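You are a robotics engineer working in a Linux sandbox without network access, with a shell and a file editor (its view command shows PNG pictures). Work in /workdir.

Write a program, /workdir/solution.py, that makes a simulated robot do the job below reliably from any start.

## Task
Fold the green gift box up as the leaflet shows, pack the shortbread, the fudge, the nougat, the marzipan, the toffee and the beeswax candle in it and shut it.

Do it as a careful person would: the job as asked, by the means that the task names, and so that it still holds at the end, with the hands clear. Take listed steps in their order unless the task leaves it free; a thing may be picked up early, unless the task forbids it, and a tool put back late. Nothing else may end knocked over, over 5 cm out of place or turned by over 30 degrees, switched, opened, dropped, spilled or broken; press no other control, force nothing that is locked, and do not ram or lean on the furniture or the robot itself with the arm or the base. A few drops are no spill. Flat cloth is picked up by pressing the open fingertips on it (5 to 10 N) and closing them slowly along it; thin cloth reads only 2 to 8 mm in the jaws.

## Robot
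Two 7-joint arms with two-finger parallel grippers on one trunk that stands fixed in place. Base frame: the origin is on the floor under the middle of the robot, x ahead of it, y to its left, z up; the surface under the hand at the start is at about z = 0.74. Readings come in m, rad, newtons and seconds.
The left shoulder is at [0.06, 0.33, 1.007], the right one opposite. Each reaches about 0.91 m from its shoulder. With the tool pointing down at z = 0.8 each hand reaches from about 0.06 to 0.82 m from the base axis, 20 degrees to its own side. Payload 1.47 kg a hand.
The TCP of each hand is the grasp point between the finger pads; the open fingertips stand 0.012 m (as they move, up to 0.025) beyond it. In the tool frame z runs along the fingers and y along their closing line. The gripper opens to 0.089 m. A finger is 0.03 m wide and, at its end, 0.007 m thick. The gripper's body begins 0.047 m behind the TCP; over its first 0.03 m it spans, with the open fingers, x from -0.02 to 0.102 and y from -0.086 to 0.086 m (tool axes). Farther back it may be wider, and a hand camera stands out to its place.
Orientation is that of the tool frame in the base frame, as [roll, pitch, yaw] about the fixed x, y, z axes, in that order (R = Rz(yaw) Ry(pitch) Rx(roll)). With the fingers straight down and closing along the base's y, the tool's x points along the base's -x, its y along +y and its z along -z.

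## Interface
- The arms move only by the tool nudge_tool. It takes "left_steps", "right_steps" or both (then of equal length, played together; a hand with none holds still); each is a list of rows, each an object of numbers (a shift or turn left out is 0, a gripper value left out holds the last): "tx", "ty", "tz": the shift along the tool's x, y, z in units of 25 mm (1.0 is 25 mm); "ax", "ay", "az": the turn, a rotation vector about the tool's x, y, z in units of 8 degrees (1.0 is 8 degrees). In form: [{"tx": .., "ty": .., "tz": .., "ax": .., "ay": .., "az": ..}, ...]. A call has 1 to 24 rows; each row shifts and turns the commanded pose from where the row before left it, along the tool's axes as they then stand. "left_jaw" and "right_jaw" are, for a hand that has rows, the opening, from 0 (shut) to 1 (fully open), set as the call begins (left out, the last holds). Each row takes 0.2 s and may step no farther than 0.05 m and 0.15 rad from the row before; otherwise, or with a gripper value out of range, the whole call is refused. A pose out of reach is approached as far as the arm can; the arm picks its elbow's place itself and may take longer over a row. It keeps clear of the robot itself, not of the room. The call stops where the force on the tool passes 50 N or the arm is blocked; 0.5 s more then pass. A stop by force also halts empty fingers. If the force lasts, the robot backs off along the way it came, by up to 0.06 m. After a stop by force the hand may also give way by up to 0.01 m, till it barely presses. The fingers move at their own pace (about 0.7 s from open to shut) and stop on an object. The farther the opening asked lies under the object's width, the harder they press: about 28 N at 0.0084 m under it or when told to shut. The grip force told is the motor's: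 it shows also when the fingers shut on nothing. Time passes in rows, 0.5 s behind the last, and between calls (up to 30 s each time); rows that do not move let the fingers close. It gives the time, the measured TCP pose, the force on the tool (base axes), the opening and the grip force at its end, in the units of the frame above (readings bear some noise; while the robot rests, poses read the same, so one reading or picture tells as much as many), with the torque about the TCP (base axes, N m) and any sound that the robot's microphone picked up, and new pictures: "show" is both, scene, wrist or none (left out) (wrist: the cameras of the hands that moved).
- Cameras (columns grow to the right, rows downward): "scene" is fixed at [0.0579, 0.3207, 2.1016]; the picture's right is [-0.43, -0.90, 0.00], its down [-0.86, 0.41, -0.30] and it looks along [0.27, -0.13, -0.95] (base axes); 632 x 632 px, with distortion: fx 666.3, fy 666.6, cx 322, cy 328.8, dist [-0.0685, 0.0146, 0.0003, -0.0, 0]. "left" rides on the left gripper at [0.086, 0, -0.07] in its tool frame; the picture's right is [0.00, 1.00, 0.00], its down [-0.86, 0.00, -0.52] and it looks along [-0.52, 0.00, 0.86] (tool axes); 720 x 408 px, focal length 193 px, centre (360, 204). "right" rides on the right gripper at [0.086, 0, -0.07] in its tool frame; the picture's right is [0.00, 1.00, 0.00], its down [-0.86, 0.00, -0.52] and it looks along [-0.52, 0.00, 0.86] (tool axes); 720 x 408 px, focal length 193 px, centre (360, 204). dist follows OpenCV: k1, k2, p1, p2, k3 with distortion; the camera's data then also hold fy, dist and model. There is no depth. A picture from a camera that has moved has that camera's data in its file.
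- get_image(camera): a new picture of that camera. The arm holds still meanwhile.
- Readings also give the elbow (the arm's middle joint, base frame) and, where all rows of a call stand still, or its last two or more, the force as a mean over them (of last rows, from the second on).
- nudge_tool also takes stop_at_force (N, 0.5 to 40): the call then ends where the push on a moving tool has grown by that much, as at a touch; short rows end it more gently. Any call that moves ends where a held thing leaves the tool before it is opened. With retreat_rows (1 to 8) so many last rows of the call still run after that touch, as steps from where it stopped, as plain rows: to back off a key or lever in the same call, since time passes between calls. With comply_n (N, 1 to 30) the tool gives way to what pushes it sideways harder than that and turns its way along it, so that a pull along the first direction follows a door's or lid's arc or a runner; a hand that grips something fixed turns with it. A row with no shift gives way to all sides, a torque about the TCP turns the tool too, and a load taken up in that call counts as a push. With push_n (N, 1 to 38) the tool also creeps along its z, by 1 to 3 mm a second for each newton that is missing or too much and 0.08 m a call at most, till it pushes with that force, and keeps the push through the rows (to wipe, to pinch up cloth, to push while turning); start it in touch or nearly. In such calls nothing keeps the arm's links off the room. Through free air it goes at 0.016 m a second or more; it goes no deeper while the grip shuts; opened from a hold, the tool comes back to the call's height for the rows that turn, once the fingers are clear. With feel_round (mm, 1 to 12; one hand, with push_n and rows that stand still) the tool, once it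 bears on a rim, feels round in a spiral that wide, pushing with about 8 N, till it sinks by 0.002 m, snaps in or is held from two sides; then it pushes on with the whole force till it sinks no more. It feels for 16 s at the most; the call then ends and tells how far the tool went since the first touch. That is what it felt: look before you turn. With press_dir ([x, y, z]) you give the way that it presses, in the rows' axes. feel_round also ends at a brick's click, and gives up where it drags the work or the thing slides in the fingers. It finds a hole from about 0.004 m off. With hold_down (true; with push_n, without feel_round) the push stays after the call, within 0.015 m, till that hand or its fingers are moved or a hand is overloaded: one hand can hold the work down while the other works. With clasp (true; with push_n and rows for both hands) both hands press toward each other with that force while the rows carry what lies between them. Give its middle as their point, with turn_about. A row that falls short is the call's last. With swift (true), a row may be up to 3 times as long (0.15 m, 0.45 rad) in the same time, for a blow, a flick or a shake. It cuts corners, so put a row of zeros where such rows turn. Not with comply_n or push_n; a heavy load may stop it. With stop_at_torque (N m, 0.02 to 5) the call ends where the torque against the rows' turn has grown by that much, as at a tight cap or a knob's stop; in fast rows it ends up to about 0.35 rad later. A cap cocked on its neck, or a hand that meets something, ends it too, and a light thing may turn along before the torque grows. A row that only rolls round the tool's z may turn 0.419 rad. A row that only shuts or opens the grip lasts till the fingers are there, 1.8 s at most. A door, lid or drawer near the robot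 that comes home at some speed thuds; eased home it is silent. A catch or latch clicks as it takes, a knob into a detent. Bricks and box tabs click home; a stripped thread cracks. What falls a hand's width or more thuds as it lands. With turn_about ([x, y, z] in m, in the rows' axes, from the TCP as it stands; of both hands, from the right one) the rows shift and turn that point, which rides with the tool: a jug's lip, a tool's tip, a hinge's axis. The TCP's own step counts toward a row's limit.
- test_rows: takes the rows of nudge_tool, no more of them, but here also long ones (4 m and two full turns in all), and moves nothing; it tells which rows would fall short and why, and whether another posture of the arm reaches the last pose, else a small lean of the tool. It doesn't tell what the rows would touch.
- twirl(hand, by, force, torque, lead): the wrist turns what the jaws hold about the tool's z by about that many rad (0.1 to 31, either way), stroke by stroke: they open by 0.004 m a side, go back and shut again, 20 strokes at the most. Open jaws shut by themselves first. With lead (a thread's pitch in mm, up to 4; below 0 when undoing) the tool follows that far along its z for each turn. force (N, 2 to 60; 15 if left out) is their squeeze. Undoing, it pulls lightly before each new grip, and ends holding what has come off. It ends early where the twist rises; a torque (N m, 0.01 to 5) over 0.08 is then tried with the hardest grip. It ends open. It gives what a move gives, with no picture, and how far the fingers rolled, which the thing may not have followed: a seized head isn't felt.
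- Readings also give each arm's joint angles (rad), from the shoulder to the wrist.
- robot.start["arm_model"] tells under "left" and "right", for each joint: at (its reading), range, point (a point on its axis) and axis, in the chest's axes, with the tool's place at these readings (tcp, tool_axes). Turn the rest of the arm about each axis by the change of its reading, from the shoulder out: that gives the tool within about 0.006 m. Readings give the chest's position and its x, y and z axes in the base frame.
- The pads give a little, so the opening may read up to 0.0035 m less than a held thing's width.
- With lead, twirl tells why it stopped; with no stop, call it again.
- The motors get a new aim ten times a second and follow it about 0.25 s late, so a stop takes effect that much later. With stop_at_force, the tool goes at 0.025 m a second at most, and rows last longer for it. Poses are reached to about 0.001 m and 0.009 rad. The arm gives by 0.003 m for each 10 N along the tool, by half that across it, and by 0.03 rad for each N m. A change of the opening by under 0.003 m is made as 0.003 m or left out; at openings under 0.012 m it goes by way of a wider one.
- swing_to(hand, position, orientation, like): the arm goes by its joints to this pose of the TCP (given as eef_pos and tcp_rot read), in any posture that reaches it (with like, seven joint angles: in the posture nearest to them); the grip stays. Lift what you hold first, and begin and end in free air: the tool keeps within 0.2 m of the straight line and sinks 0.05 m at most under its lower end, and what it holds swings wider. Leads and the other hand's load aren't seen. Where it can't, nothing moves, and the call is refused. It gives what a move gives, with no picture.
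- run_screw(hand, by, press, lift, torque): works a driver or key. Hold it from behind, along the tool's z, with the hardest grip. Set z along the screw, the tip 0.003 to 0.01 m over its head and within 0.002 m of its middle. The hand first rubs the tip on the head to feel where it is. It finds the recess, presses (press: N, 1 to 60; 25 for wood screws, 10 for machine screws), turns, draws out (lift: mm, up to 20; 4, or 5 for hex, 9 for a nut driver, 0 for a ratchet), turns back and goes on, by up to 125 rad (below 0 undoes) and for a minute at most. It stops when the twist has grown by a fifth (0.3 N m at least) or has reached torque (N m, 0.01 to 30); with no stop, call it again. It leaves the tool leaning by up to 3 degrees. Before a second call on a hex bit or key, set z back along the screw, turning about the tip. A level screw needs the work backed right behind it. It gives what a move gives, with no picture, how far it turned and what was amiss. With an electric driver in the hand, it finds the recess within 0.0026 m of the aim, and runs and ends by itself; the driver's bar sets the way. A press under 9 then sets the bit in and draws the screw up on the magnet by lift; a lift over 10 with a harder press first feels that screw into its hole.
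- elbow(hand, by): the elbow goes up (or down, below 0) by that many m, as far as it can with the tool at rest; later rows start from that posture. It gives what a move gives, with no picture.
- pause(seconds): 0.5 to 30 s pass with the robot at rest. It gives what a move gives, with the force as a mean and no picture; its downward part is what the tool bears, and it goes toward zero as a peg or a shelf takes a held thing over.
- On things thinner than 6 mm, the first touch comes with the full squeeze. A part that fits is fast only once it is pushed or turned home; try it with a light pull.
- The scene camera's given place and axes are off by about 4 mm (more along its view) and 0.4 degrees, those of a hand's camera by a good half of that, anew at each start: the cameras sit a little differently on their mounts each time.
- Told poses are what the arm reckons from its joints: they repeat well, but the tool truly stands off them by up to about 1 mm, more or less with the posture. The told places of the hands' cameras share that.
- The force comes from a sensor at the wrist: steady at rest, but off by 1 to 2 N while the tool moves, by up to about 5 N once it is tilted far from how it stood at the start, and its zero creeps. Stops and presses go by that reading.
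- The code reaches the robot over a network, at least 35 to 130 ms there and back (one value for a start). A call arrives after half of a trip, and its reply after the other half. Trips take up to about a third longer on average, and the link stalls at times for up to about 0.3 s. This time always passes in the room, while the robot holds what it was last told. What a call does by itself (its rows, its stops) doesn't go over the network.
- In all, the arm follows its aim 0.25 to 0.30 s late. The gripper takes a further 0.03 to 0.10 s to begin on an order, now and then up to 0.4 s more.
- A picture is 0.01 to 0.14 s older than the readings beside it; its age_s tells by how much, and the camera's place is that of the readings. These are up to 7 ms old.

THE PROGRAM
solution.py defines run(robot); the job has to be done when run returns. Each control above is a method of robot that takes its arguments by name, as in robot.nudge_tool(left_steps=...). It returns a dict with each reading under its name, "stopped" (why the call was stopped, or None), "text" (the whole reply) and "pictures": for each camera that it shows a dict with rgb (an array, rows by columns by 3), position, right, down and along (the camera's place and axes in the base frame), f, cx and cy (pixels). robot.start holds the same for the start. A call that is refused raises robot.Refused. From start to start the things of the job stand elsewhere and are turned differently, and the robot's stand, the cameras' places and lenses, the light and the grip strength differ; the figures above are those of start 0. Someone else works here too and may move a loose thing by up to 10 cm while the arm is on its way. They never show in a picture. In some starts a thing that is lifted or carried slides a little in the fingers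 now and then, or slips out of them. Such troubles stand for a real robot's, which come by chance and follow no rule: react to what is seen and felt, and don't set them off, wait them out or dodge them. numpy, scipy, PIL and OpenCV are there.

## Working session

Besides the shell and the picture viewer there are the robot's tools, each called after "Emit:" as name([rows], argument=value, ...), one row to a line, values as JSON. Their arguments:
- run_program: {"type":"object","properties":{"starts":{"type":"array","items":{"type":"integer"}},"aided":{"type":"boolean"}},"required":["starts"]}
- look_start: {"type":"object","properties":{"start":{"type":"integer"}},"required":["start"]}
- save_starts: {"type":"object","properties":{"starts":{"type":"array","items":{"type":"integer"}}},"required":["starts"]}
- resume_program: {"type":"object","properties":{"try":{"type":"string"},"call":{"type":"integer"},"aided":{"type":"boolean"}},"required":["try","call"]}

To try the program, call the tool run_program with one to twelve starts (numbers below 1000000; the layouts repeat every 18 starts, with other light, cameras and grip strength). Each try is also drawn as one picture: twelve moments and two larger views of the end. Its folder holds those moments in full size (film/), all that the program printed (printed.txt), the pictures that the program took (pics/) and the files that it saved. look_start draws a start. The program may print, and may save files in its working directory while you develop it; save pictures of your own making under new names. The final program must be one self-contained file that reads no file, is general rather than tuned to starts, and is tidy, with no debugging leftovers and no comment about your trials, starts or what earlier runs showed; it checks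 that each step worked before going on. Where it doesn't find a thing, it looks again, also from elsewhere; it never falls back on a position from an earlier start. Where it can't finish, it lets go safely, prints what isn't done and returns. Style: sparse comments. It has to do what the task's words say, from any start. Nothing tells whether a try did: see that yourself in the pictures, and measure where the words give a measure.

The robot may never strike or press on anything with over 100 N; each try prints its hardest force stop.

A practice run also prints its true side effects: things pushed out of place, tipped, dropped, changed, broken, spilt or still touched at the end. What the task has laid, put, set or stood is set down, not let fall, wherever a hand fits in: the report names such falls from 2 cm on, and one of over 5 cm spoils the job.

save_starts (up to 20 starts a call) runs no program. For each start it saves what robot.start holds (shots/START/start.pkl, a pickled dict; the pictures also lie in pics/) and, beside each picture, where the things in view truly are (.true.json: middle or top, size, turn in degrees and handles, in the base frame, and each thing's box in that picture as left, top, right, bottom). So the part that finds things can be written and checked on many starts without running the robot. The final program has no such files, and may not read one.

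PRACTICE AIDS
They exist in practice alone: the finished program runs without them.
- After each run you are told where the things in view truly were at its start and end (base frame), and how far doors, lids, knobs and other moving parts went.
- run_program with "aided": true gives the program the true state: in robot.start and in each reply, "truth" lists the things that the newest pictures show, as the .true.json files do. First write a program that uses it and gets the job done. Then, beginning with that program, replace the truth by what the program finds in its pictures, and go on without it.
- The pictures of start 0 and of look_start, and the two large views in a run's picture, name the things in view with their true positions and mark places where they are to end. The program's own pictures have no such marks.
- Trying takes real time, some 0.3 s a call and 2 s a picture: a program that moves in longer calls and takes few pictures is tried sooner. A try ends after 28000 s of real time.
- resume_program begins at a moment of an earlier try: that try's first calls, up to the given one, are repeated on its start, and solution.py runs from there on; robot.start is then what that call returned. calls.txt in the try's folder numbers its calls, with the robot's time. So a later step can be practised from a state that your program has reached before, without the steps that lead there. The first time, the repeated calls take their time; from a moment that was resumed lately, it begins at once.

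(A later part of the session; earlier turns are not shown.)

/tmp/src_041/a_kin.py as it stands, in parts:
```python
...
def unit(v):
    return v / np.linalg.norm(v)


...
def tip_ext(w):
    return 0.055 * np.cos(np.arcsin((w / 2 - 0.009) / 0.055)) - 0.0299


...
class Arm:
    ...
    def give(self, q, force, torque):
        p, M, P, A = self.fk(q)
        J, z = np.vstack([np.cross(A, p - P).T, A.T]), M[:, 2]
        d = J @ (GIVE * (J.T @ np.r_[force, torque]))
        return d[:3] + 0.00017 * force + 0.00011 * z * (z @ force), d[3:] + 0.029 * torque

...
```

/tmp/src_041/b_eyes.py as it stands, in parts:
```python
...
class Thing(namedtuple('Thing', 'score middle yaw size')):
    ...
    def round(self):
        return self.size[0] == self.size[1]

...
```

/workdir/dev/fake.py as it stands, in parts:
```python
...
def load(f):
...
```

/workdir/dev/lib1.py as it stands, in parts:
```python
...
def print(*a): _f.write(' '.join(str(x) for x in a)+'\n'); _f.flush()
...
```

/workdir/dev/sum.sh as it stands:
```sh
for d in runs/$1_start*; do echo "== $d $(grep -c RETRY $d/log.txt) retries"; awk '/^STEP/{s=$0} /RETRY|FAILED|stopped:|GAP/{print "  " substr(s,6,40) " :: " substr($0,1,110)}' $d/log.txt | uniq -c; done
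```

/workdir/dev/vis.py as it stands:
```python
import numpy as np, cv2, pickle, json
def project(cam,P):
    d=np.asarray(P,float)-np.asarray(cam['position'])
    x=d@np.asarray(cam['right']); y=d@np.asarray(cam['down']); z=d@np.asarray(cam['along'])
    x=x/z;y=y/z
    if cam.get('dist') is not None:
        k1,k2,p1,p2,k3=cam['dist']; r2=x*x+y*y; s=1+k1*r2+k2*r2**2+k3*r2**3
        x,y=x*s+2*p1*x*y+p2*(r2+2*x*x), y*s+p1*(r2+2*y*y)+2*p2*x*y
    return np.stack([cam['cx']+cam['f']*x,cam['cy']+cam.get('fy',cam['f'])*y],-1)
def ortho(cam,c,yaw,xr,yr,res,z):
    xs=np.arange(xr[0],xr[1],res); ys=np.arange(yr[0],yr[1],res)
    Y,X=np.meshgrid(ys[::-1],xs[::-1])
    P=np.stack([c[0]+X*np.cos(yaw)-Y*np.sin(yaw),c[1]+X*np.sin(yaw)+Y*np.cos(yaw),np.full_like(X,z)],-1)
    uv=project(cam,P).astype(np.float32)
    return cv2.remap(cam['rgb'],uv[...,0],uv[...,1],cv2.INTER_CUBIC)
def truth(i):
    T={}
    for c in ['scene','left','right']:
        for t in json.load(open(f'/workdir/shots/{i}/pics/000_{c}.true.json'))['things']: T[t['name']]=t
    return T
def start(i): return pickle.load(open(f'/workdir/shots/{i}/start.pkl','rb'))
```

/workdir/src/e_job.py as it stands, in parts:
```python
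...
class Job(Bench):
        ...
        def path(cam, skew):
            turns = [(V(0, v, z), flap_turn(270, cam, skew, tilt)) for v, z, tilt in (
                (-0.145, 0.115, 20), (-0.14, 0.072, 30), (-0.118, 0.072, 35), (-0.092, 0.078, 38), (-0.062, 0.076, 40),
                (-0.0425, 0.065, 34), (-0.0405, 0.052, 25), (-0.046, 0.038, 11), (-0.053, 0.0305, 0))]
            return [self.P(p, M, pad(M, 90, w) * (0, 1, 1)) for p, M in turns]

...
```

```bash
cd /workdir; sh dev/sum.sh 041; for s in 4 21 24 35; do echo == $s; awk '/STEP creasing the back wall/{f=1} /STEP folding the far wing/{f=0} f' runs/041_start$s/log.txt | cut -c1-200; done
```

```text
== runs/041_start20 1 retries
      1   locking the front wall () ::    stopped: stopped in row 7 (left hand): the force on the tool passed its limit at 50 N (the readings are fro
      1   locking the front wall () :: RETRY stopped in row 7 (left hand): the force 
      1   locking the front wall () :: FAILED the box is not recognised
== runs/041_start21 0 retries
      1   packing the fudge ('fudge',) ::    stopped: stopped in row 8 (right hand): the force on the tool changed by as much as was asked; the commande
== runs/041_start24 0 retries
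      1   packing the marzipan ('marzipan',) ::    stopped: stopped in row 6 (right hand): the force on the tool changed by as much as was asked; the commande
== runs/041_start26 1 retries
      1   folding the far side ('far side',) :: RETRY the arms would meet
      1   packing the shortbread ('shortbread',) ::    stopped: stopped in row 8 (right hand): the force on the tool changed by as much as was asked; the commande
      1   packing the toffee ('toffee',) ::    stopped: stopped in row 8 (right hand): the force on the tool changed by as much as was asked; the commande
      1   shutting the lid () ::    stopped: stopped in row 5 (left hand): the held thing left the tool; the commanded pose is now the measured
== runs/041_start28 2 retries
      1   locking the front wall () ::    stopped: stopped in row 5 (right hand): the held thing left the tool; the commanded pose is now the measure
      1   packing the fudge ('fudge',) :: RETRY None
      1   packing the beeswax candle ('beeswax can :: RETRY out of reach
== runs/041_start33 1 retries
      1   folding the far side ('far side',) ::    stopped: stopped in row 4 (right hand): the force on the tool passed its limit at 50 N (the readings are fr
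      1   folding the far side ('far side',) :: RETRY stopped in row 4 (right hand): the force
      1   packing the fudge ('fudge',) ::    stopped: stopped in row 8 (right hand): the force on the tool changed by as much as was asked; the commande
== runs/041_start34 0 retries
      1   folding the near wing ('near wing',) ::    stopped: stopped in row 3 (right hand): the held thing left the tool; the commanded pose is now the measure
      1   folding the near wing ('near wing',) ::    stopped: stopped in row 4 (right hand): the held thing left the tool; the commanded pose is now the measure
      1   shutting the lid () ::    stopped: stopped in row 13 (left hand): the held thing left the tool; the commanded pose is now the measure
== runs/041_start35 1 retries
      1   locking the front wall () ::    stopped: stopped in row 2 (right hand): the held thing left the tool; the commanded pose is now the measure
      1   packing the marzipan ('marzipan',) :: RETRY None
      1   shutting the lid () ::    stopped: stopped in row 5 (left hand): the held thing left the tool; the commanded pose is now the measured
== runs/041_start36 0 retries
      1   locking the front wall () ::    stopped: stopped in row 1 (right hand): the held thing left the tool; the commanded pose is now the measure
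      1   locking the front wall () ::    stopped: stopped in row 4 (right hand): the held thing left the tool; the commanded pose is now the measure
== runs/041_start4 6 retries
      1   locking the front wall () ::    stopped: stopped in row 3 (right hand): the held thing left the tool; the commanded pose is now the measure
      1   creasing the back wall () ::    stopped: stopped in row 5 (left hand): the force on the tool passed its limit at 50 N (the readings are fro
      1   creasing the back wall () :: RETRY stopped in row 5 (left hand): the force 
      2   setting the tray down ('base',) :: RETRY None
      1   locking the front wall again () :: RETRY None
      1   locking the front wall again () ::    stopped: stopped in row 3 (right hand): the held thing left the tool; the commanded pose is now the measure
      1   locking the front wall again () :: RETRY None
      1   packing the fudge ('fudge',) :: RETRY None
== runs/041_start41 2 retries
      1   folding the near side ('near side',) ::    stopped: stopped in row 8 (left hand): the force on the tool passed its limit at 50 N (the readings are fro
      1   folding the near side ('near side',) :: RETRY stopped in row 8 (left hand): the force 
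      1   locking the front wall () :: RETRY None
      1   locking the front wall () ::    stopped: stopped in row 2 (right hand): the held thing left the tool; the commanded pose is now the measure
      1   folding the near wing ('near wing',) ::    stopped: stopped in row 3 (right hand): the held thing left the tool; the commanded pose is now the measure
      1   folding the near wing ('near wing',) ::    stopped: stopped in row 4 (right hand): the held thing left the tool; the commanded pose is now the measure
== runs/041_start47 3 retries
      1   locking the front wall () ::    stopped: stopped in row 4 (right hand): the held thing left the tool; the commanded pose is now the measure
      1   locking the front wall () ::    GAP 0.007
      1   folding the near wing ('near wing',) ::    stopped: stopped in row 3 (right hand): the held thing left the tool; the commanded pose is now the measure
      1   folding the near wing ('near wing',) :: RETRY None
      1   folding the near wing ('near wing',) ::    stopped: stopped in row 3 (right hand): the held thing left the tool; the commanded pose is now the measure
      1   folding the near wing ('near wing',) ::    stopped: stopped in row 4 (right hand): the held thing left the tool; the commanded pose is now the measure
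      1   folding the near wing ('near wing',) ::    stopped: stopped in row 3 (right hand): the held thing left the tool; the commanded pose is now the measure
      1   folding the near wing ('near wing',) :: RETRY None
      1   folding the near wing ('near wing',) ::    stopped: stopped in row 3 (right hand): the held thing left the tool; the commanded pose is now the measure
      1   packing the toffee ('toffee',) ::    stopped: stopped in row 8 (right hand): the force on the tool changed by as much as was asked; the commande
      1   packing the beeswax candle ('beeswax can :: RETRY None
== 4
STEP creasing the back wall ()
straighten right [ 1.3   0.25 -0.5   2.04  0.16  0.88  2.22]
arrange right score 0.62 cost 0.00 0.16 moves 2 hold (0, 0.112, 0.003) 120.0 [-33.   0.   0.]
#228 see () t=385.8 agree=[192.  17.] d=[0.5 0.  0.1] err [ 0.4 -0.  -0.5] base=0 fw=89(-4) wt=87(-4) iw=92(+5) ns=91? nfe=90 nbe=80 fs=90? ffe=90 fbe=83(-3)
#230 hold t=388.8 l p=[ -0.4 111.4   0.9] F=[ 2.1 -0.5 16.5]  
#231 hold t=389.7 l p=[ -0.4 111.4   0.8] F=[ 1.9 -1.4 23.4]  
#233 see () t=389.7 agree=[157.   9.] d=[-0.1  0.3  0.1] err [ 0.2  0.2 -0.4] base=0 fw=89(-5) wt=87 iw=92(+5) ns=91? nfe=90 nbe=80 fs=90? ffe=90? fbe=83(-3)
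#236 tip 15 t=394.1 r p=[  0.8 -63.8  72.9] F=[-0.1 -3.9  0.5]  
   stopped: stopped in row 5 (left hand): the force on the tool passed its limit at 50 N (the readings are from after the stop); the commanded pose is now the mea
RETRY stopped in row 5 (left hand): the force 
#241 see ('base', 'back wall', 'front wall') t=401.5 agree=[218.  25.] d=[-0.5 -0.8  0.1] err [-0.2 -0.5 -0.3] base=0 fw=90(-3) wt=71(+16) iw=108(-11) bw=6 ns=91? nfe=90 nbe=80 fs=90? ffe=90? fbe=83
arrange right score 0.62 cost 0.00 0.16 moves 2 hold (0, 0.112, 0.003) 120.0 [-33.   0.   0.]
#245 see () t=405.8 agree=[191.  17.] d=[ 0.3 -0.1 -0. ] err [ 0.  -0.6 -0.3] base=-0 fw=90(-4) wt=71(+16) iw=108(-11) bw=6 ns=90? nfe=90 nbe=80(-3) fs=89? ffe=90 fbe=83
#247 hold t=408.8 l p=[  0.1 113.1   0.7] F=[ 1.1  1.1 16.4]  
#248 hold t=409.6 l p=[  0.1 113.    0.6] F=[ 1.3  0.5 21.2]  
#250 see () t=409.6 agree=[154.   7.] d=[ 0.1 -1.   0. ] err [ 0.1 -1.2 -0.3] base=6 fw=90(-3) wt=71(+14) iw=108(-11) bw=0 ns=90? nfe=90 nbe=80(-3) fs=90? ffe=90? fbe=83(-5)
#253 tip 15 t=413.9 r p=[  0.2 -62.4  72.2] F=[-1.2 -5.5  2.2]  
#254 tip 40 t=415.5 r p=[  0.4 -20.  127.7] F=[ 0.  -2.9  1.1]  
#255 tip 65 t=417.1 r p=[  0.3  43.1 157.7] F=[ 1.1 -1.7  2. ]  
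#257 tip 93 t=418.9 r p=[  2.1 117.2 167.2] F=[-2.  -8.6 13.1]  bw=91 fbe=91 ffe=89 fw=84 iw=86 nbe=91 nfe=89 wt=46
#261 see ('base', 'back wall') t=424.9 agree=[151.  30.] d=[-0.2 -0.2 -0.2] err [-0.3 -1.8 -0.5] base=39 fw=53(+33) wt=47(+38) iw=70(+27) ns=91(-3)? nfe=90? nbe=83 fs=90? ffe=85(+5) fbe=83
== 21
STEP creasing the back wall ()
straighten right [ 1.08  0.25 -0.38  2.03  0.12  0.88  2.1 ]
arrange right score 0.62 cost 0.00 0.16 moves 2 hold (0, 0.112, 0.003) 120.0 [-33.   0.   0.]
#233 see () t=354.4 agree=[218.  21.] d=[-0.5  0.1  0.2] err [-0.8 -0.1  0.2] base=0 fw=89(-5) wt=88(-3) iw=92(+6) ns=90? nfe=90 nbe=82 fs=89? ffe=90 fbe=83
#235 hold t=357.4 l p=[ -0.5 112.2   0.9] F=[ 0.8 -0.7 17. ]  
#236 hold t=358.2 l p=[ -0.5 112.1   0.8] F=[ 0.6 -1.2 24.1]  
#238 see () t=358.2 agree=[184.  17.] d=[-0.1 -0.4 -0. ] err [-0.8 -0.6  0.2] base=0 fw=89(-5) wt=88 iw=92(+6) ns=90? nfe=90 nbe=82 fs=89? ffe=90? fbe=83
#241 tip 15 t=362.5 r p=[ -0.2 -63.7  72.5] F=[-0.9 -4.3  0.6]  
#242 tip 40 t=364.1 r p=[  0.7 -20.3 128. ] F=[ 0.9 -2.   0.3]  
#243 tip 65 t=365.7 r p=[ -0.1  42.8 157.7] F=[ 0.5 -1.7  1.3]  
#245 tip 93 t=367.6 r p=[  0.8 118.7 165.8] F=[-2.2 -5.9 12.2]  bw=90 fbe=90 ffe=90 fw=90 iw=98 nbe=90 nfe=90 wt=82
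#249 see ('base', 'back wall') t=373.5 agree=[170.  12.] d=[ 0.5 -1.4 -0. ] err [-0.1 -1.9  0.1] base=39 fw=90(-10) wt=81(+5) iw=98 ns=92(-4)? nfe=90? nbe=85 fs=89? ffe=90 fbe=85
== 24
STEP creasing the back wall ()
arrange right score 0.62 cost 0.00 0.16 moves 2 hold (0, 0.112, 0.003) 120.0 [-33.   0.   0.]
#231 see () t=337.8 agree=[202.  13.] d=[0.4 0.1 0. ] err [ 0.6 -0.4  0.5] base=0 fw=89(-4) wt=87 iw=92(+6) bw=-0 ns=91? nfe=90 nbe=82(-4) fs=90? ffe=90 fbe=83
#233 hold t=340.9 l p=[ -0.2 112.    1. ] F=[ 1.5  0.4 18.2]  
#234 hold t=341.8 l p=[ -0.2 111.9   0.9] F=[ 1.5 -0.5 22.2]  
#236 see () t=341.8 agree=[144.  10.] d=[-0.3  0.2  0.1] err [ 0.3 -0.2  0.6] base=0 fw=89(-4) wt=87 iw=92(+6) bw=-0 ns=91? nfe=90? nbe=82(-4) fs=91? ffe=90 fbe=83
#239 tip 15 t=346.4 r p=[  1.6 -63.4  72.6] F=[-0.6 -5.1  0.9]  
#240 tip 40 t=348.0 r p=[  1.  -18.5 127. ] F=[ 1.2 -2.4  1.1]  
#241 tip 65 t=349.7 r p=[  0.4  45.2 156.2] F=[ 0.8 -1.2  3. ]  
#243 tip 93 t=351.4 r p=[  3.2 118.9 166.3] F=[-0.7 -6.2 11.6]  bw=90 fbe=90 ffe=90 fw=90 iw=94 nbe=90 nfe=90 wt=86
#247 see ('base', 'back wall') t=357.4 agree=[181.  13.] d=[-0.1 -2.1 -0. ] err [ 0.5 -3.4  0.5] base=38 fw=89(-6) wt=85 iw=94(+4) bw=0 ns=91? nfe=90? nbe=85 fs=91? ffe=90 fbe=85(-3)
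== 35
STEP creasing the back wall ()
arrange right score 0.62 cost 0.00 0.16 moves 2 hold (0, 0.112, 0.003) 120.0 [-33.   0.   0.]
#219 see () t=377.6 agree=[206.  23.] d=[0.3 0.4 0.2] err [-0.5  0.7 -0.1] base=0 fw=89(-4) wt=88(-4) iw=91(+7) bw=-0 ns=91? nfe=90 nbe=80 fs=89? ffe=90 fbe=86(-4)
#221 hold t=380.7 l p=[ -0.5 112.1   0.8] F=[ 0.6  0.7 15.5]  
#222 hold t=381.7 l p=[ -0.4 112.1   0.7] F=[ 2.  -0.3 22.6]  
#224 see () t=381.7 agree=[167.  18.] d=[ 0.2 -0.1  0.1] err [-0.3  0.5 -0. ] base=0 fw=89(-5) wt=88 iw=91(+7) bw=-0 ns=91? nfe=90 nbe=80 fs=89? ffe=90? fbe=86(-4)
#227 tip 15 t=386.6 r p=[  0.1 -64.1  73.3] F=[-0.8 -4.8  0.9]  
#228 tip 40 t=388.3 r p=[  0.3 -22.  129. ] F=[-0.7 -3.3  2.2]  
#229 tip 65 t=390.0 r p=[  0.4  41.2 158.4] F=[ 1.  -1.7  2. ]  
#231 tip 93 t=391.7 r p=[  0.3 119.2 165.9] F=[-2.7 -4.3 13. ]  bw=89 fbe=90 ffe=90 fw=90 iw=108 nbe=90 nfe=90 wt=71
#235 see ('base', 'back wall') t=397.8 agree=[171.  13.] d=[ 0.4 -1.1  0. ] err [-0.1 -1.3  0. ] base=38 fw=90(-10) wt=71(+9) iw=108(-10) bw=0 ns=91(-3)? nfe=90? nbe=84 fs=90? ffe=90 fbe=86
```

```bash
cd /workdir; awk '/STEP folding the near wing/{f=1} /STEP folding the tuck/{f=0} f' runs/041_start47/log.txt | cut -c1-220 | head -70
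```

```text
STEP folding the near wing ('near wing',)
arrange right score 1.00 cost 0.00 0.16 moves 2 hold (0.04, 0.24, 0.003) 90.0 [-20.  14.   0.]
#277 see () t=424.6 agree=[218.  27.] d=[1.9 0.  0.2] err [-1.3 -1.2 -0.7] base=38 fw=83? wt=83? iw=98? bw=0 ns=89 nfe=90? nbe=84 fs=92? ffe=90? fbe=86 fwg=94
#279 hold t=427.6 l p=[ 41.5 240.5   1.3] F=[ 0.3 -0.4 26.9]  
#280 hold t=428.4 l p=[ 41.5 240.5   1.2] F=[ 0.3  0.1 31.9]  
#282 see () t=428.4 agree=[183.  21.] d=[-0.4 -0.3 -0. ] err [-1.7 -1.5 -0.7] base=38 fw=83? wt=83? iw=98? bw=0 ns=89 nfe=90? nbe=84 fs=89? ffe=90? fbe=86 fwg=94
#284 in t=431.2 r p=[-130.6  204.2   -0.6] F=[-2.5 -2.   0.4]  
#285 in t=432.9 r p=[-128.9  204.4   -2. ] F=[-13.8  -6.6   1.5]  
   stopped: stopped in row 3 (right hand): the held thing left the tool; the commanded pose is now the measured one
#287 a42 t=435.6 r p=[-110.9  203.5   22.4] F=[ 0.5 -0.1  0.1]  
#290 in t=439.9 r p=[-128.5  205.6    1.9] F=[-0.7  0.7  1.5]  
#291 in t=441.1 r p=[-112.   205.1    2.2] F=[-1.4  0.5  2.5]  
#294 in t=445.6 r p=[-129.1  206.     2.9] F=[-1.   0.2  0.5]  
#295 in t=446.8 r p=[-110.6  206.1    3.7] F=[-1.2 -0.8  1.5]  
#298 over t=453.1 r p=[-80.  205.5  18.5] F=[ 0.4 -0.3 -0.2]  
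#300 squash t=455.9 r p=[-52.7 205.1  10.1] F=[ 0.   0.1 -0.6]  bw=38 fbe=86 fwg=94 nbe=84 ns=89 nwg=-1
#304 see ('near wing',) t=461.3 agree=[185.  16.] d=[1.6 0.6 0. ] err [-1.1 -1.8 -0.6] base=38 fw=83? wt=83? iw=98? bw=0 ns=89 nfe=90? nbe=84 nwg=-1 fs=88? ffe=90? fbe=86 fwg=94
RETRY None
arrange right score 1.00 cost 0.00 0.00 moves 1 hold (0.04, 0.24, 0.003) 90.0 [-20.  14.   0.]
#307 see () t=464.8 agree=[185.  19.] d=[-0.1  0.  -0. ] err [-1.2 -1.8 -0.7] base=38 fw=83? wt=83? iw=98? bw=0 ns=89 nfe=90? nbe=84 nwg=-1 fs=88? ffe=90? fbe=86 fwg=94
#307 hold t=464.8 l p=[ 41.1 241.    1.6] F=[ 5.5  0.8 27.6]  bw=38 fbe=86 fwg=94 nbe=84 ns=89 nwg=-1
#309 in t=467.6 r p=[-130.7  205.4   -1. ] F=[-0.1  0.2 -0.7]  
#310 in t=469.3 r p=[-129.1  205.5   -1.9] F=[-13.9  -6.9   2.3]  
   stopped: stopped in row 3 (right hand): the held thing left the tool; the commanded pose is now the measured one
#312 a42 t=471.8 r p=[-112.1  204.    20.9] F=[ 0.3 -0.1 -0.6]  
#315 in t=476.1 r p=[-129.2  204.7    0.4] F=[-1.  -0.4  0. ]  
#316 in t=477.8 r p=[-127.3  204.9   -0.7] F=[-15.   -5.5   3.3]  
   stopped: stopped in row 4 (right hand): the held thing left the tool; the commanded pose is now the measured one
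#318 a42 t=480.4 r p=[-110.6  203.2   21.4] F=[ 0.1  0.2 -0.2]  
#321 in t=484.9 r p=[-129.8  205.2    1.8] F=[-0.1 -0.3  0.4]  
#322 in t=486.6 r p=[-125.3  205.7    0. ] F=[-13.6  -5.8   2.3]  
   stopped: stopped in row 3 (right hand): the held thing left the tool; the commanded pose is now the measured one
#324 a42 t=489.3 r p=[-108.   204.4   21.9] F=[ 0.4 -0.2 -0.1]  
#327 over t=495.4 r p=[-79.4 204.6  18.6] F=[-0.1 -0.3  0.2]  
#329 squash t=498.2 r p=[-52.8 204.3  10.9] F=[ 0.2 -0.5  0.2]  bw=37 fbe=86 fwg=94 nbe=84 ns=89
#333 see ('near wing',) t=503.6 agree=[184.  19.] d=[7.7 0.8 0.5] err [-1.3 -1.8 -0.2] base=37 fw=83? wt=83? iw=98? bw=0 ns=89 nfe=90? nbe=84 nwg=-0 fs=88? ffe=90? fbe=86 fwg=94
RETRY None
arrange right score 1.00 cost 0.00 0.00 moves 1 hold (0.04, 0.24, 0.003) 90.0 [-20.  14.   0.]
#336 see () t=507.1 agree=[179.  25.] d=[ 0.2 -0.   0. ] err [-1.2 -1.8 -0.2] base=37 fw=83? wt=83? iw=98? bw=0 ns=89 nfe=90? nbe=84 nwg=-0 fs=88? ffe=90? fbe=86 fwg=94
#336 hold t=507.1 l p=[ 36.8 242.3   1.5] F=[ 7.3  2.3 27. ]  bw=37 fbe=86 fwg=94 nbe=84 ns=89
#337 hold t=508.1 l p=[ 36.8 242.3   1.6] F=[ 7.9  1.5 30.3]  
#339 in t=510.6 r p=[-131.2  205.1   -0.8] F=[-1.5 -0.8 -0.2]  
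#340 in t=511.8 r p=[-129.7  205.2   -2.4] F=[-13.3  -4.7   1.3]  
   stopped: stopped in row 3 (right hand): the held thing left the tool; the commanded pose is now the measured one
#342 a42 t=514.4 r p=[-121.4  205.1   20.9] F=[-9.2 -0.9  0.3]  
#343 a72 t=515.6 r p=[-101.5  205.5   35.8] F=[-8.5 -3.  12.3]  
#346 over t=522.2 r p=[-81.4 206.   19.7] F=[-4.2 -1.4  0.9]  
#348 squash t=525.0 r p=[-53.1 206.1  11. ] F=[-1.6  0.8  2.3]  bw=37 fbe=86 fwg=94 nbe=84 ns=89 nwg=167
#352 see ('near wing',) t=530.4 agree=[220.  18.] d=[2.8 0.5 0.2] err [-0.4 -1.3 -0. ] base=37 fw=83? wt=83? iw=98? bw=0 ns=89 nfe=90? nbe=84 nwg=94 fs=88? ffe=90? fbe=86 fwg=94
```

```bash
cd /workdir; cat dev/lib.py | head -60; cat dev/ed.py; cat > /tmp/h.py <<'E'
import sys,pickle,numpy as np
from scipy.spatial.transform import Rotation as Rot
np.set_printoptions(precision=4,suppress=True,linewidth=200)
def hist(d):
    f=open(f'runs/{d}/hist.pkl','rb'); out=[]
    while 1:
        try: out.append(pickle.load(f))
        except EOFError: return out
d,a,b,h=sys.argv[1],int(sys.argv[2]),int(sys.argv[3]),sys.argv[4]
for r in hist(d):
    if r[0]=='call' and a<=r[1]<=b:
        o=r[4]; M=Rot.from_euler('xyz',o[h+'_tcp_rot']).as_matrix()
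        print(r[1],r[2],{k:(np.round(v,2) if not isinstance(v,str) else v) for k,v in r[3].items()},o['clock'],o[h+'_eef_pos'],'y_z',round(M[2,1],3),'x_z',round(M[2,0],3),'w',o[h+'_gripper_width'],o[h+'_finger_force'],o[h+'_ft_force'],(o['stopped'] or '')[:40])
E
python /tmp/h.py 041_start47 283 296 right; grep -n -A8 'STEP folding the near wing' runs/041_start21/log.txt | cut -c1-150
```

```text
import sys,os,glob; sys.path.insert(0,'/workdir/dev')
import numpy as np
np.set_printoptions(precision=3,suppress=True,linewidth=220)
for _f in sorted(glob.glob('/workdir/src/[ab]*.py')): exec(compile(open(_f).read(),_f,'exec'))
from vis import start, truth
def overlay(box,state,view,S=2):
    im=cv2.resize(np.uint8(view.picture['rgb']),None,fx=S,fy=S,interpolation=cv2.INTER_CUBIC)
    panel,_,px,n,d=box.edges(state,view); off,plain=view.find_edges(px,n,8)
    for p,o,pl,dd in zip(px,off,plain,d):
        c=(0,255,255) if abs(o)<1.3+0.0012*view.f/dd else (255,0,0) if pl else (255,255,0)
        cv2.circle(im,tuple(np.round(((p+.5)*S-.5)*8).astype(int)),int(5*S+2),c,-1,cv2.LINE_AA,3)
    return im

import pickle
from PIL import Image
def hist(run):
    out=[]
    with open(f'/workdir/runs/{run}/hist.pkl','rb') as f:
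        while True:
            try: out.append(pickle.load(f))
            except EOFError: return out
def picmap(run):
    calls=[int(l.split()[0]) for l in open(f'/workdir/runs/{run}/calls.txt') if 'get_image' in l]
    pics=[p for p in sorted(glob.glob(f'/workdir/runs/{run}/pics/*.png'),key=lambda p:int(os.path.basename(p).split('_')[0])) if not os.path.basename(p).startswith('000')]
    return dict(zip(calls,pics))
def load_views(run,rec,pm=None):
    pm=pm or picmap(run)
    return [View(h,dict(c,rgb=np.array(Image.open(pm[n]).convert('RGB'))),rec[7][h],rec[8][h]) for h,n,c in rec[3]]
class Ed:
    def __init__(s,f): s.p='/workdir/src/'+f+'.py'; s.s=open(s.p).read()
    def __enter__(s): return s
    def __exit__(s,t,*a):
        if t is None: open(s.p,'w').write(s.s)
    def r(s,a,b,n=1):
        assert s.s.count(a)>=1 and (n!=1 or s.s.count(a)==1),(s.s.count(a),a); s.s=s.s.replace(a,b)
    def cut(s,a,b,new=''):
        assert s.s.count(a)==1,(s.s.count(a),a); i=s.s.index(a); j=s.s.index(b,i+1) if b else len(s.s); s.s=s.s[:i]+new+s.s[j:]
283 nudge_tool {} 429.6 [0.3545, 0.2933, 0.7704] y_z -0.085 x_z -0.002 w 0.0554 0.0 [0.2, 0.6, 0.4] 
284 nudge_tool {} 431.2 [0.3595, 0.2936, 0.7635] y_z -0.082 x_z -0.0 w 0.0562 2.0 [-2.0, -1.7, 0.8] 
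285 nudge_tool {'push_n': np.int64(16), 'press_dir': array([ 0.  , -1.  ,  0.09])} 432.9 [0.3614, 0.2944, 0.7617] y_z -0.067 x_z 0.007 w 0.0585 7.9 [-12.6, -7.7, 1.9] 
286 nudge_tool {'push_n': np.int64(15), 'press_dir': array([ 0.  , -0.94,  0.33])} 434.0 [0.3628, 0.2941, 0.7665] y_z -0.063 x_z 0.007 w 0.0542 0.0 [1.0, 0.2, 0.1] stopped in row 3 (right hand): the held 
287 nudge_tool {} 435.6 [0.3789, 0.2954, 0.7867] y_z -0.09 x_z 0.0 w 0.0542 0.2 [0.7, 0.6, 0.5] 
288 nudge_tool {} 437.4 [0.3544, 0.2934, 0.8166] y_z -0.09 x_z 0.0 w 0.0542 0.0 [0.3, 0.8, 0.2] 
289 nudge_tool {} 438.3 [0.3542, 0.294, 0.7692] y_z -0.09 x_z 0.0 w 0.0542 0.0 [0.3, 0.2, -0.2] 
290 nudge_tool {} 439.9 [0.3614, 0.2953, 0.7641] y_z -0.088 x_z 0.0 w 0.055 0.5 [-0.5, 0.8, 1.3] 
291 nudge_tool {'push_n': np.int64(16), 'press_dir': array([ 0.  , -0.99,  0.14])} 441.1 [0.3778, 0.2968, 0.7644] y_z -0.088 x_z 0.0 w 0.055 1.2 [-1.1, 0.5, 2.3] 
292 nudge_tool {} 443.1 [0.3545, 0.2945, 0.818] y_z -0.085 x_z -0.001 w 0.0542 0.1 [0.4, 0.3, 0.0] 
293 nudge_tool {} 444.1 [0.3544, 0.2952, 0.7702] y_z -0.085 x_z -0.001 w 0.0542 0.1 [0.3, 0.6, 0.6] 
294 nudge_tool {} 445.6 [0.3608, 0.2956, 0.7649] y_z -0.083 x_z -0.002 w 0.0542 0.5 [-0.7, 0.7, 1.1] 
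295 nudge_tool {'push_n': np.int64(16), 'press_dir': array([ 0.  , -0.99,  0.14])} 446.8 [0.3792, 0.2981, 0.7657] y_z -0.083 x_z -0.002 w 0.055 0.8 [-0.8, -0.3, 2.1] 
296 nudge_tool {} 448.8 [0.3542, 0.2937, 0.8166] y_z -0.086 x_z -0.002 w 0.0542 0.1 [0.6, 0.8, 0.1] 
170:STEP folding the near wing ('near wing',)
171-arrange right score 1.00 cost 0.20 0.16 moves 2 hold (0.04, 0.24, 0.003) 90.0 [-20.  14.   0.]
172-#278 see () t=417.4 agree=[244.  27.] d=[0.9 0.3 0. ] err [-0.2  0.2  0.1] base=39 fw=80? wt=87? iw=98? ns=89 nfe=90? nbe=84 fs=91? ffe=90? fbe=84
173-#280 hold t=420.5 l p=[ 40.2 239.7   0.8] F=[ 1.6 -1.1 25.3]  
174-#281 hold t=421.3 l p=[ 40.2 239.7   0.8] F=[ 1.9 -1.8 30.2]  
175-#283 see () t=421.3 agree=[212.  19.] d=[ 0.1 -0.2  0. ] err [-0.1  0.   0.1] base=39 fw=80? wt=87? iw=98? ns=89 nfe=90? nbe=84 fs=89? ffe=90? fbe
176-#285 in t=424.2 r p=[-131.   204.7    0.6] F=[-2.4  0.4  1.8]  
177-#286 in t=425.4 r p=[-130.   205.     0.3] F=[-12.7  -3.2   3.6]  
178-#287 a42 t=427.6 r p=[-123.3  205.1   20.5] F=[-16.   -1.    4.6]  
```

```bash
cd /workdir; python /tmp/h.py 041_start21 284 289 right; for s in 34 41 26 28 33 35 36 24; do echo == $s;  grep -A13 'STEP folding the near wing' runs/041_start$s/log.txt | grep -v see | cut -c1-110; done
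```

```text
284 nudge_tool {} 422.5 [0.302, 0.2674, 0.7694] y_z -0.085 x_z 0.004 w 0.0553 0.1 [-0.1, 0.1, 0.3] 
285 nudge_tool {} 424.2 [0.3079, 0.2683, 0.7647] y_z -0.082 x_z 0.002 w 0.0555 0.6 [-2.5, 0.2, 2.1] 
286 nudge_tool {'push_n': np.int64(16), 'press_dir': array([ 0.  , -1.  ,  0.09])} 425.4 [0.3093, 0.269, 0.764] y_z -0.066 x_z 0.005 w 0.0575 7.4 [-12.4, -4.4, 3.9] 
287 nudge_tool {'push_n': np.int64(15), 'press_dir': array([ 0.  , -0.93,  0.36])} 427.6 [0.3159, 0.2699, 0.7841] y_z -0.065 x_z 0.005 w 0.0585 8.8 [-15.9, -2.6, 4.9] 
288 nudge_tool {'push_n': np.int64(15), 'press_dir': array([ 0.  , -0.61,  0.79])} 428.8 [0.3379, 0.2721, 0.8022] y_z -0.072 x_z -0.003 w 0.0575 6.4 [-8.7, -1.8, 14.6] 
289 nudge_tool {} 430.6 [0.3025, 0.268, 0.8169] y_z -0.087 x_z -0.004 w 0.0553 0.1 [-0.1, 0.1, 0.4] 
== 34
STEP folding the near wing ('near wing',)
arrange right score 1.00 cost 0.20 0.15 moves 2 hold (0.04, 0.24, 0.003) 90.0 [-25.   0.   0.]
resync [ 2.1  1.3 -0.1] [ 0.004 -0.005 -0.004]
#282 hold t=434.1 l p=[ 42.1 240.6   2.3] F=[ 1.4 -0.  27.4]  
#286 in t=438.2 r p=[-130.5  205.    -0.5] F=[-1.3  0.4 -0.6]  
#287 in t=439.5 r p=[-129.5  205.1   -0.9] F=[-13.5  -4.4   1. ]  
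   stopped: stopped in row 3 (right hand): the held thing left the tool; the commanded pose is now the measure
#289 a42 t=443.3 r p=[-111.5  203.4   21.4] F=[0.  0.1 0.1]  
#292 in t=447.9 r p=[-129.9  204.6    0.9] F=[-0.1  0.3  0.1]  
#293 in t=449.2 r p=[-127.2  205.5    0.4] F=[-14.7  -5.5   4.7]  
   stopped: stopped in row 4 (right hand): the held thing left the tool; the commanded pose is now the measure
#295 a42 t=452.1 r p=[-108.8  203.7   20.2] F=[ 0.2 -0.1  0. ]  
== 41
STEP folding the near wing ('near wing',)
arrange right score 1.00 cost 0.20 0.15 moves 2 hold (0.04, 0.24, 0.003) 90.0 [-25.   0.   0.]
#301 hold t=423.7 l p=[ 41.4 240.4   2.6] F=[-1.3 -0.4 29.6]  
#305 in t=426.5 r p=[-130.8  206.1   -0.5] F=[-3.4 -0.5 -0.6]  
#306 in t=427.7 r p=[-129.8  206.1   -1.4] F=[-13.4  -5.8   1.5]  
   stopped: stopped in row 3 (right hand): the held thing left the tool; the commanded pose is now the measure
#308 a42 t=430.4 r p=[-114.2  204.6   21.1] F=[ 0.2 -0.3 -0.8]  
#311 in t=435.6 r p=[-130.1  204.4    1.1] F=[-0.2  0.4  0.2]  
#312 in t=436.9 r p=[-126.8  204.6    0.2] F=[-13.6  -5.9   3.7]  
   stopped: stopped in row 4 (right hand): the held thing left the tool; the commanded pose is now the measure
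#314 a42 t=439.7 r p=[-120.8  204.9   19.7] F=[-12.8  -3.    1.3]  
#315 a72 t=441.4 r p=[-98.  203.6  25.3] F=[-3.3  1.  -0.1]  
== 26
STEP folding the near wing ('near wing',)
arrange right score 1.00 cost 0.02 0.16 moves 2 hold (0.04, 0.24, 0.003) 90.0 [-20.  14.   0.]
#267 hold t=399.0 l p=[ 40.6 240.2   1. ] F=[ 0.1 -1.4 25.3]  
#268 hold t=399.8 l p=[ 40.7 240.1   0.9] F=[ 0.9 -1.7 31.5]  
#272 in t=403.4 r p=[-130.2  205.4    0.2] F=[-2.5  0.4 -0.1]  
#273 in t=404.6 r p=[-129.   205.3   -0.4] F=[-13.3  -4.4   2. ]  
#274 a42 t=406.7 r p=[-119.8  205.5   23.4] F=[-14.4  -4.6   5.5]  
#275 a72 t=407.9 r p=[-101.3  205.8   37.4] F=[-8.7 -3.4 13.4]  
#278 over t=413.9 r p=[-80.2 205.2  20.3] F=[-3.7 -2.1  1.2]  
#280 squash t=416.7 r p=[-52.1 204.7  11.2] F=[-1.5 -0.8  1.9]  bw=38 fbe=84 fwg=94 nbe=84 ns=89 nwg=167
STEP folding the tuck ('tuck',)
== 28
STEP folding the near wing ('near wing',)
arrange right score 1.00 cost 0.20 0.16 moves 2 hold (0.04, 0.24, 0.003) 90.0 [-20.  14.   0.]
#271 hold t=415.4 l p=[ 40.8 240.3   0.8] F=[ 2.2  0.8 24.9]  
#272 hold t=416.2 l p=[ 40.9 240.3   0.8] F=[ 1.5 -0.  32.3]  
#276 in t=419.1 r p=[-130.7  205.7    0.1] F=[-2.9 -1.8  2.5]  
#277 in t=420.3 r p=[-129.6  205.6   -0.2] F=[-12.   -4.2   3.2]  
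#278 a42 t=422.4 r p=[-122.1  206.1   21.5] F=[-15.9  -2.9   5. ]  
#279 a72 t=423.6 r p=[-101.4  205.8   37.9] F=[-8.5 -2.5 13.4]  
#282 over t=429.4 r p=[-82.8 205.5  21. ] F=[-5.  -0.5  0.5]  
#284 squash t=431.9 r p=[-51.8 205.3  12.3] F=[-1.6  1.1  2.3]  bw=38 fbe=84 fwg=94 nbe=84 ns=89 nwg=166
STEP folding the tuck ('tuck',)
== 33
STEP folding the near wing ('near wing',)
arrange right score 1.00 cost 0.02 0.16 moves 2 hold (0.04, 0.24, 0.003) 90.0 [-20.  14.   0.]
#277 hold t=425.9 l p=[ 41.1 239.5   0.8] F=[ 0.7  0.3 26.2]  
#278 hold t=426.6 l p=[ 41.1 239.4   0.8] F=[ 0.2  0.1 31.2]  
#282 in t=429.4 r p=[-131.3  206.8    1.7] F=[-3.6 -1.6  5. ]  
#283 in t=430.6 r p=[-130.3  206.8    1.2] F=[-13.7  -4.9   6. ]  
#284 a42 t=432.7 r p=[-125.1  206.6   19.6] F=[-16.   -1.    2.8]  
#285 a72 t=433.9 r p=[-103.4  206.6   39.1] F=[-9.7 -1.8 14.4]  
#288 over t=439.7 r p=[-81.8 207.3  20.6] F=[-3.4  0.8  2.9]  
#290 squash t=442.4 r p=[-51.5 204.6  11.7] F=[-1.7  0.5  1.8]  bw=38 fbe=85 fs=89 fwg=93 nbe=85 ns=89 nwg=170
STEP folding the tuck ('tuck',)
== 35
STEP folding the near wing ('near wing',)
arrange right score 1.00 cost 0.20 0.16 moves 2 hold (0.04, 0.24, 0.003) 90.0 [-20.  14.   0.]
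#266 hold t=447.3 l p=[ 40.7 240.6   0.8] F=[ 1.6  0.1 28.5]  
#270 in t=450.7 r p=[-131.4  205.6    0.3] F=[-2.1  1.2  1. ]  
#271 in t=452.0 r p=[-130.1  205.8    0. ] F=[-13.4  -3.1   2.3]  
#272 a42 t=454.2 r p=[-122.9  205.9   21.6] F=[-15.7  -2.5   4.6]  
#273 a72 t=455.5 r p=[-102.5  205.6   37.8] F=[-8.9 -1.9 13. ]  
#276 over t=462.0 r p=[-83.6 206.2  21. ] F=[-4.2 -0.6  0.5]  
#278 squash t=464.8 r p=[-53.  205.6  11.9] F=[-1.5  0.6  1.4]  bw=38 fbe=86 fwg=95 nbe=84 ns=88 nwg=166
STEP folding the tuck ('tuck',)
arrange left score 0.77 cost 0.02 0.22 moves 2 hold (0.03, 0.17, 0.003) -90.0 [27. 19. -0.]
== 36
STEP folding the near wing ('near wing',)
arrange right score 1.00 cost 0.20 0.15 moves 2 hold (0.04, 0.24, 0.003) 90.0 [-25.   0.   0.]
#288 hold t=444.1 l p=[ 40.6 239.8   1.8] F=[ 1.2 -0.7 26. ]  
#289 hold t=444.9 l p=[ 40.7 239.8   1.8] F=[ 1.8  0.8 29.7]  
#293 in t=448.7 r p=[-131.4  205.1    0.5] F=[-5.2 -2.4  2.3]  
#294 in t=449.9 r p=[-130.5  205.4    0.2] F=[-13.5  -5.9   3.8]  
#295 a42 t=452.1 r p=[-124.9  205.2   18.4] F=[-16.9  -4.5   3.8]  
#296 a72 t=453.4 r p=[-101.9  205.5   38.6] F=[-8.2 -3.3 12.5]  
#299 over t=459.7 r p=[-79.9 221.1  25.6] F=[-4.2 -0.6  2.1]  
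#301 squash t=462.6 r p=[-51.6 219.5  16.4] F=[-0.5  0.   2.4]  bw=38 fbe=84 fs=89 fwg=94 nbe=84 ns=89 nwg=165
STEP folding the tuck ('tuck',)
== 24
STEP folding the near wing ('near wing',)
arrange right score 1.00 cost 0.00 0.16 moves 2 hold (0.04, 0.24, 0.003) 90.0 [-20.  14.   0.]
#278 hold t=406.7 l p=[ 40.6 240.2   0.9] F=[ 1.9 -0.2 26.3]  
#279 hold t=407.6 l p=[ 40.6 240.2   0.9] F=[ 1.9 -1.  29.9]  
#283 in t=410.7 r p=[-131.7  204.4    0.4] F=[-3.3 -1.5  1.5]  
#284 in t=412.0 r p=[-130.4  204.5   -0.1] F=[-14.   -5.9   3.4]  
#285 a42 t=413.6 r p=[-123.5  204.8   20.8] F=[-16.8  -4.6   4.2]  
#286 a72 t=414.9 r p=[-102.3  204.9   38.5] F=[-8.3 -3.7 12.1]  
#289 over t=422.4 r p=[-80.6 205.1  20. ] F=[-4.8 -0.2  0.9]  
#291 squash t=425.4 r p=[-52.2 204.3  10.9] F=[-0.3  1.5  2.2]  bw=38 fbe=85 fwg=95 nbe=85 ns=89 nwg=169
STEP folding the tuck ('tuck',)
```

```bash
cd /workdir; cat > /tmp/g.py <<'E'
import sys; sys.path.insert(0,'dev')
from lib import *
import re
for s in (47,34,41,26,21,28,33,35,36,24):
    run=f'041_start{s}'; H={r[1]:r for r in hist(run) if r[0]=='call'}
    st=start(s%18); arms={h:Arm(st,h) for h in (L,R)}
    out=[]
    for n,r in H.items():
        if r[3].get('push_n')==16 and n-1 in H:
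            o,b=r[4],H[n-1][4]
            h=L if abs(o['left_gripper_width']-0.056)<0.006 else R
            F=np.array(o[h+'_ft_force'])-np.array(b[h+'_ft_force']); Fh=F*(1,1,0)
            d=arms[h].give(np.array(o[h+'_joint angles']),15*unit(Fh),np.zeros(3))[0]
            M=Rot.from_euler('xyz',o[h+'_tcp_rot']).as_matrix(); w=o[h+'_gripper_width']
            zi=o[h+'_eef_pos'][2]-0.74+M[2,2]*tip_ext(w)+abs(M[2,1])*w/2-abs(M[2,0])*.015
            out.append(f"{h[0]} g{d[2]*1000:.1f} zi{zi*1000:.1f} Fz{o[h+'_ft_force'][2]:.0f}"+('*' if n+1 in H and 'held' in (H[n+1][4]['stopped'] or '') else ''))
    print(s,' | '.join(out))
E
python /tmp/g.py
```

```text
47 r g-5.6 zi3.7 Fz6 | r g-5.6 zi3.4 Fz7 | l g4.8 zi8.2 Fz-1 | r g4.2 zi7.4 Fz2 | r g-4.3 zi4.1 Fz5 | l g5.0 zi9.2 Fz-1 | r g-4.5 zi2.4 Fz2* | r g-4.4 zi5.0 Fz2 | r g-5.2 zi6.1 Fz2 | r g-4.8 zi2.2 Fz3* | r g-4.4 zi1.6 Fz4* | r g-4.5 zi2.3 Fz2* | r g-4.3 zi2.1 Fz2* | l g0.1 zi7.3 Fz0
34 r g-3.8 zi3.5 Fz3 | l g5.1 zi8.1 Fz0 | r g-4.1 zi7.3 Fz4 | r g-3.6 zi4.1 Fz1 | l g5.1 zi8.6 Fz1 | r g-4.8 zi3.0 Fz1* | r g-4.8 zi2.7 Fz5* | r g-4.6 zi4.7 Fz4 | l g1.1 zi5.6 Fz1
41 r g-5.4 zi4.2 Fz5 | l g4.9 zi8.8 Fz-0 | r g-4.2 zi4.4 Fz4 | l g5.1 zi9.5 Fz-0 | r g-5.2 zi2.7 Fz2* | r g-5.0 zi2.3 Fz4* | l g1.1 zi7.0 Fz-0
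26 r g-3.1 zi3.3 Fz3 | l g4.6 zi7.5 Fz0 | l g5.1 zi8.2 Fz0 | r g-2.5 zi3.7 Fz2 | l g4.7 zi9.3 Fz0 | r g-3.9 zi4.2 Fz2 | l g0.4 zi5.7 Fz0
21 r g-3.3 zi4.4 Fz5 | l g4.4 zi7.8 Fz-0 | l g4.6 zi8.2 Fz-0 | r g-3.9 zi4.9 Fz3 | l g4.7 zi8.8 Fz-1 | r g-4.1 zi4.4 Fz4 | l g0.8 zi5.2 Fz-0
28 r g-0.8 zi4.2 Fz-0 | l g4.3 zi8.1 Fz-0 | l g4.5 zi7.6 Fz0 | r g-3.9 zi3.8 Fz3 | l g4.6 zi8.6 Fz0 | r g-3.5 zi4.0 Fz3 | l g1.1 zi5.0 Fz2
33 r g-0.1 zi5.9 Fz1 | l g5.0 zi7.3 Fz-1 | l g5.0 zi9.3 Fz-0 | r g-3.3 zi5.1 Fz4 | l g4.7 zi9.6 Fz-0 | r g-3.7 zi5.5 Fz6 | l g0.8 zi5.6 Fz-0
35 r g-3.2 zi4.5 Fz4 | l g4.6 zi8.2 Fz-1 | l g4.8 zi7.7 Fz1 | r g-4.6 zi4.0 Fz6 | l g4.7 zi9.5 Fz-0 | r g-3.8 zi4.0 Fz2 | l g0.6 zi5.6 Fz-0
36 r g-3.2 zi4.5 Fz2 | l g4.9 zi8.0 Fz0 | l g5.0 zi7.5 Fz-0 | l g4.9 zi7.8 Fz0 | r g-4.3 zi4.6 Fz4 | l g5.0 zi8.3 Fz-1 | r g-4.9 zi4.5 Fz4 | l g0.0 zi5.6 Fz-1
24 r g-4.0 zi4.0 Fz4 | r g-4.2 zi3.8 Fz6 | l g4.7 zi7.9 Fz-1 | l g4.9 zi7.8 Fz-1 | r g-3.9 zi4.2 Fz1 | l g4.8 zi9.7 Fz-1 | r g-4.7 zi3.7 Fz4 | l g0.6 zi5.0 Fz1
```

```bash
cd /workdir; cut -c1-260 dev/e24.py | head -40; grep -l "def resumed" dev/*.py /tmp/*.py; sed -n 210,236p runs/041_start35/calls.txt | cut -c1-100; for d in runs/04[01]_start*; do echo -n "$d "; awk '/STEP creasing the back wall/{f=1} /STEP folding the far wing/{f=0} f' $d/log.txt | grep -o 'wt=[0-9]*' | tr '\n' ' '; grep 'tip 93' $d/log.txt | grep -o 'F=.*\]' | tr '\n' ' '; echo; done
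```

```text
def tray_down(j):
    g = j.g
    j.let_go()
    g.reach(L, g.park(L), 0, 0.12)
    M = ori(270, 5, 270); pt = TIP
    hinge = V(0, HALF_V, 0.0015)
    W = lambda a, gap=0: j.P(hinge + 0.1503 * radial(270, a) + (0.0494 + gap) * radial(270, a + 90), M, pt)
    g.move({R: [raised(g.cmd[R], 0.1)]})
    g.reach(R, W(38, 0.03), 0, 0.17)
    g.move({R: [W(a) for a in (38, 30, 20, 10)]}, step=0.012, show='wrist'); j.rep(R, 'down', pt)
    g.move({R: [W(0), W(0, 0.02)]}, step=0.006, show='both'); j.rep(R, 'up', pt); j.true()


def shut(j):
    g = j.g
    M = ori(270, 30, 270); pt = V(-0.009, 0, TIP[2])
    pose = j.P(V(0.0, -0.0783, 0.051), M, pt)
    g.move({R: [raised(pose, 0.02), raised(pose, 0.004)]}); g.tare(R)
    g.move({R: [pose, g.loaded(R, pose, 12 * UP, pt)]}, step=0.004, show='wrist'); j.rep(R, 'hold', pt); j.true()
    w = 0.085
    N = ori(0, 30, 90); sg = np.sign(N[1, 1])
    front, rear = V(0, -sg * (w / 2 + 0.005), tip_ext(w)), V(0, sg * w / 2, tip_ext(w))
    hinge = V(0, HALF_V, 0.0015)
    def C(bw, lid, s, gap=0):
        return j.P(hinge + 0.0483 * radial(90, bw) + s * radial(90, bw + lid) + (0.0015 + gap) * radial(90, bw + lid - 90), N, front)
    g.reach(L, raised(C(38, 0, 0.19, 0.05), 0.05), w, 0.17)
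    g.move({L: [C(38, 0, 0.19, 0.05), C(38, 0, 0.13, 0.03)]}, step=0.02, show='wrist'); j.rep(L, 'behind', front)
    for A in ([(45, 1, 0.13, 0.012), (60, 4, 0.125, 0.004), (75, 8, 0.12)], [(90, 12, 0.11), (90, 25, 0.1), (90, 42, 0.09), (90, 55, 0.085)]):
        g.move({L: [C(*a) for a in A], R: [g.cmd[R]]}, step=0.012, show='wrist'); j.rep(L, f'push {A[-1]}', front); j.rep(R, '')
    cradle = lambda z: j.P(V(0, 0.079, z), N, rear)
    g.move({L: [j.P(V(0, 0.083, 0.052), N, rear), cradle(0.041)], R: [g.cmd[R]]}, step=0.005, show='wrist'); j.rep(L, 'cradle', rear); j.true()
    p = g.pose(R)
    M = ori(270, 8, 270); corner = V(-0.015, 0, TIP[2])
    K = lambda v, z: j.P(V(0, v, z), M, corner)
    g.move({R: [p, (p[0] + j.axes @ V(0, -0.004, 0.002), p[1]), (p[0] + j.axes @ V(0, -0.025, 0.005), p[1]), K(-0.105, 0.085)], L: [g.cmd[L]]}, step=0.008, show='wrist'); j.rep(R, 'outside', corner); j.true()
    for v, z in ((-0.092, 0.083), (-0.083, 0.068), (-0.075, 0.06), (-0.065, 0.056)):
        g.move({R: [K(v, z)], L: [g.cmd[L]]}, step=0.005, show='wrist'); j.rep(R, 'fold', corner); j.true()
    for z in (0.033, 0.024):
dev/dbg3.py
210 367.2 s nudge_tool
211 369.9 s nudge_tool
212 370.0 s get_image
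213 371.5 s nudge_tool
214 371.6 s get_image
215 371.8 s get_image
216 375.6 s nudge_tool
217 377.6 s nudge_tool
218 377.7 s get_image
219 377.9 s get_image
220 379.0 s nudge_tool
221 380.7 s nudge_tool
222 381.7 s nudge_tool
223 381.9 s get_image
224 382.2 s get_image
225 383.8 s nudge_tool
226 384.9 s nudge_tool
227 386.6 s nudge_tool
228 388.3 s nudge_tool
229 390.0 s nudge_tool
230 391.7 s nudge_tool
231 391.8 s get_image
232 394.5 s pause
233 397.8 s nudge_tool
234 397.9 s get_image
235 398.1 s get_image
236 401.8 s nudge_tool
runs/040_start0 wt=81 wt=79 wt=79 wt=79 wt=79 wt=79 F=[-1.2 -6.4 12. ] 
runs/040_start11 wt=83 wt=82 wt=82 wt=82 wt=81 wt=81 F=[-1.4 -6.1 11.9] 
runs/040_start14 wt=84 wt=82 wt=82 wt=82 wt=82 wt=82 F=[-0.6 -6.6 12.3] 
runs/040_start19 wt=82 wt=80 wt=80 wt=80 wt=80 wt=80 F=[-2.5 -5.5 11.1] 
runs/040_start21 wt=82 wt=80 wt=80 wt=80 wt=45 wt=45 wt=45 
runs/040_start25 wt=84 wt=83 wt=83 wt=83 wt=83 wt=83 F=[-2.2 -6.1 12.2] 
runs/040_start26 wt=83 wt=82 wt=82 wt=82 wt=81 wt=81 F=[-2.4 -7.2 12.4] 
runs/040_start30 wt=83 wt=81 wt=81 wt=81 wt=81 wt=81 F=[-2.2 -6.1 11.7] 
runs/040_start31 wt=82 wt=80 wt=80 wt=80 wt=80 wt=80 F=[-1.5 -6.1 11.9] 
runs/040_start4 wt=89 wt=86 wt=86 wt=86 wt=82 wt=82 F=[-2.  -6.2 12.3] 
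runs/040_start5 wt=82 wt=80 wt=80 wt=80 wt=80 wt=79 F=[-1.5 -6.1 11.8] 
runs/040_start9 wt=82 wt=80 wt=80 wt=80 wt=80 wt=80 F=[-1.2 -6.3 11.5] 
runs/041_start20 
runs/041_start21 wt=88 wt=88 wt=82 wt=81 F=[-2.2 -5.9 12.2] 
runs/041_start24 wt=87 wt=87 wt=86 wt=85 F=[-0.7 -6.2 11.6] 
runs/041_start26 wt=86 wt=86 wt=81 wt=81 F=[-2.7 -6.4 12.8] 
runs/041_start28 wt=87 wt=87 wt=80 wt=80 F=[-3.6 -5.7 12.3] 
runs/041_start33 wt=88 wt=88 wt=85 wt=85 F=[-2.4 -6.6 11.7] 
runs/041_start34 wt=86 wt=86 wt=86 wt=86 F=[-1.3 -6.  11.8] 
runs/041_start35 wt=88 wt=88 wt=71 wt=71 F=[-2.7 -4.3 13. ] 
runs/041_start36 wt=87 wt=87 wt=77 wt=77 F=[-2.4 -5.8 11.6] 
runs/041_start4 wt=87 wt=87 wt=71 wt=71 wt=71 wt=46 wt=47 F=[-2.  -8.6 13.1] 
runs/041_start41 wt=87 wt=87 wt=87 wt=87 F=[-1.7 -7.  11.7] 
runs/041_start47 wt=86 wt=86 wt=78 wt=78 F=[-1.3 -6.2 11.6] 
```

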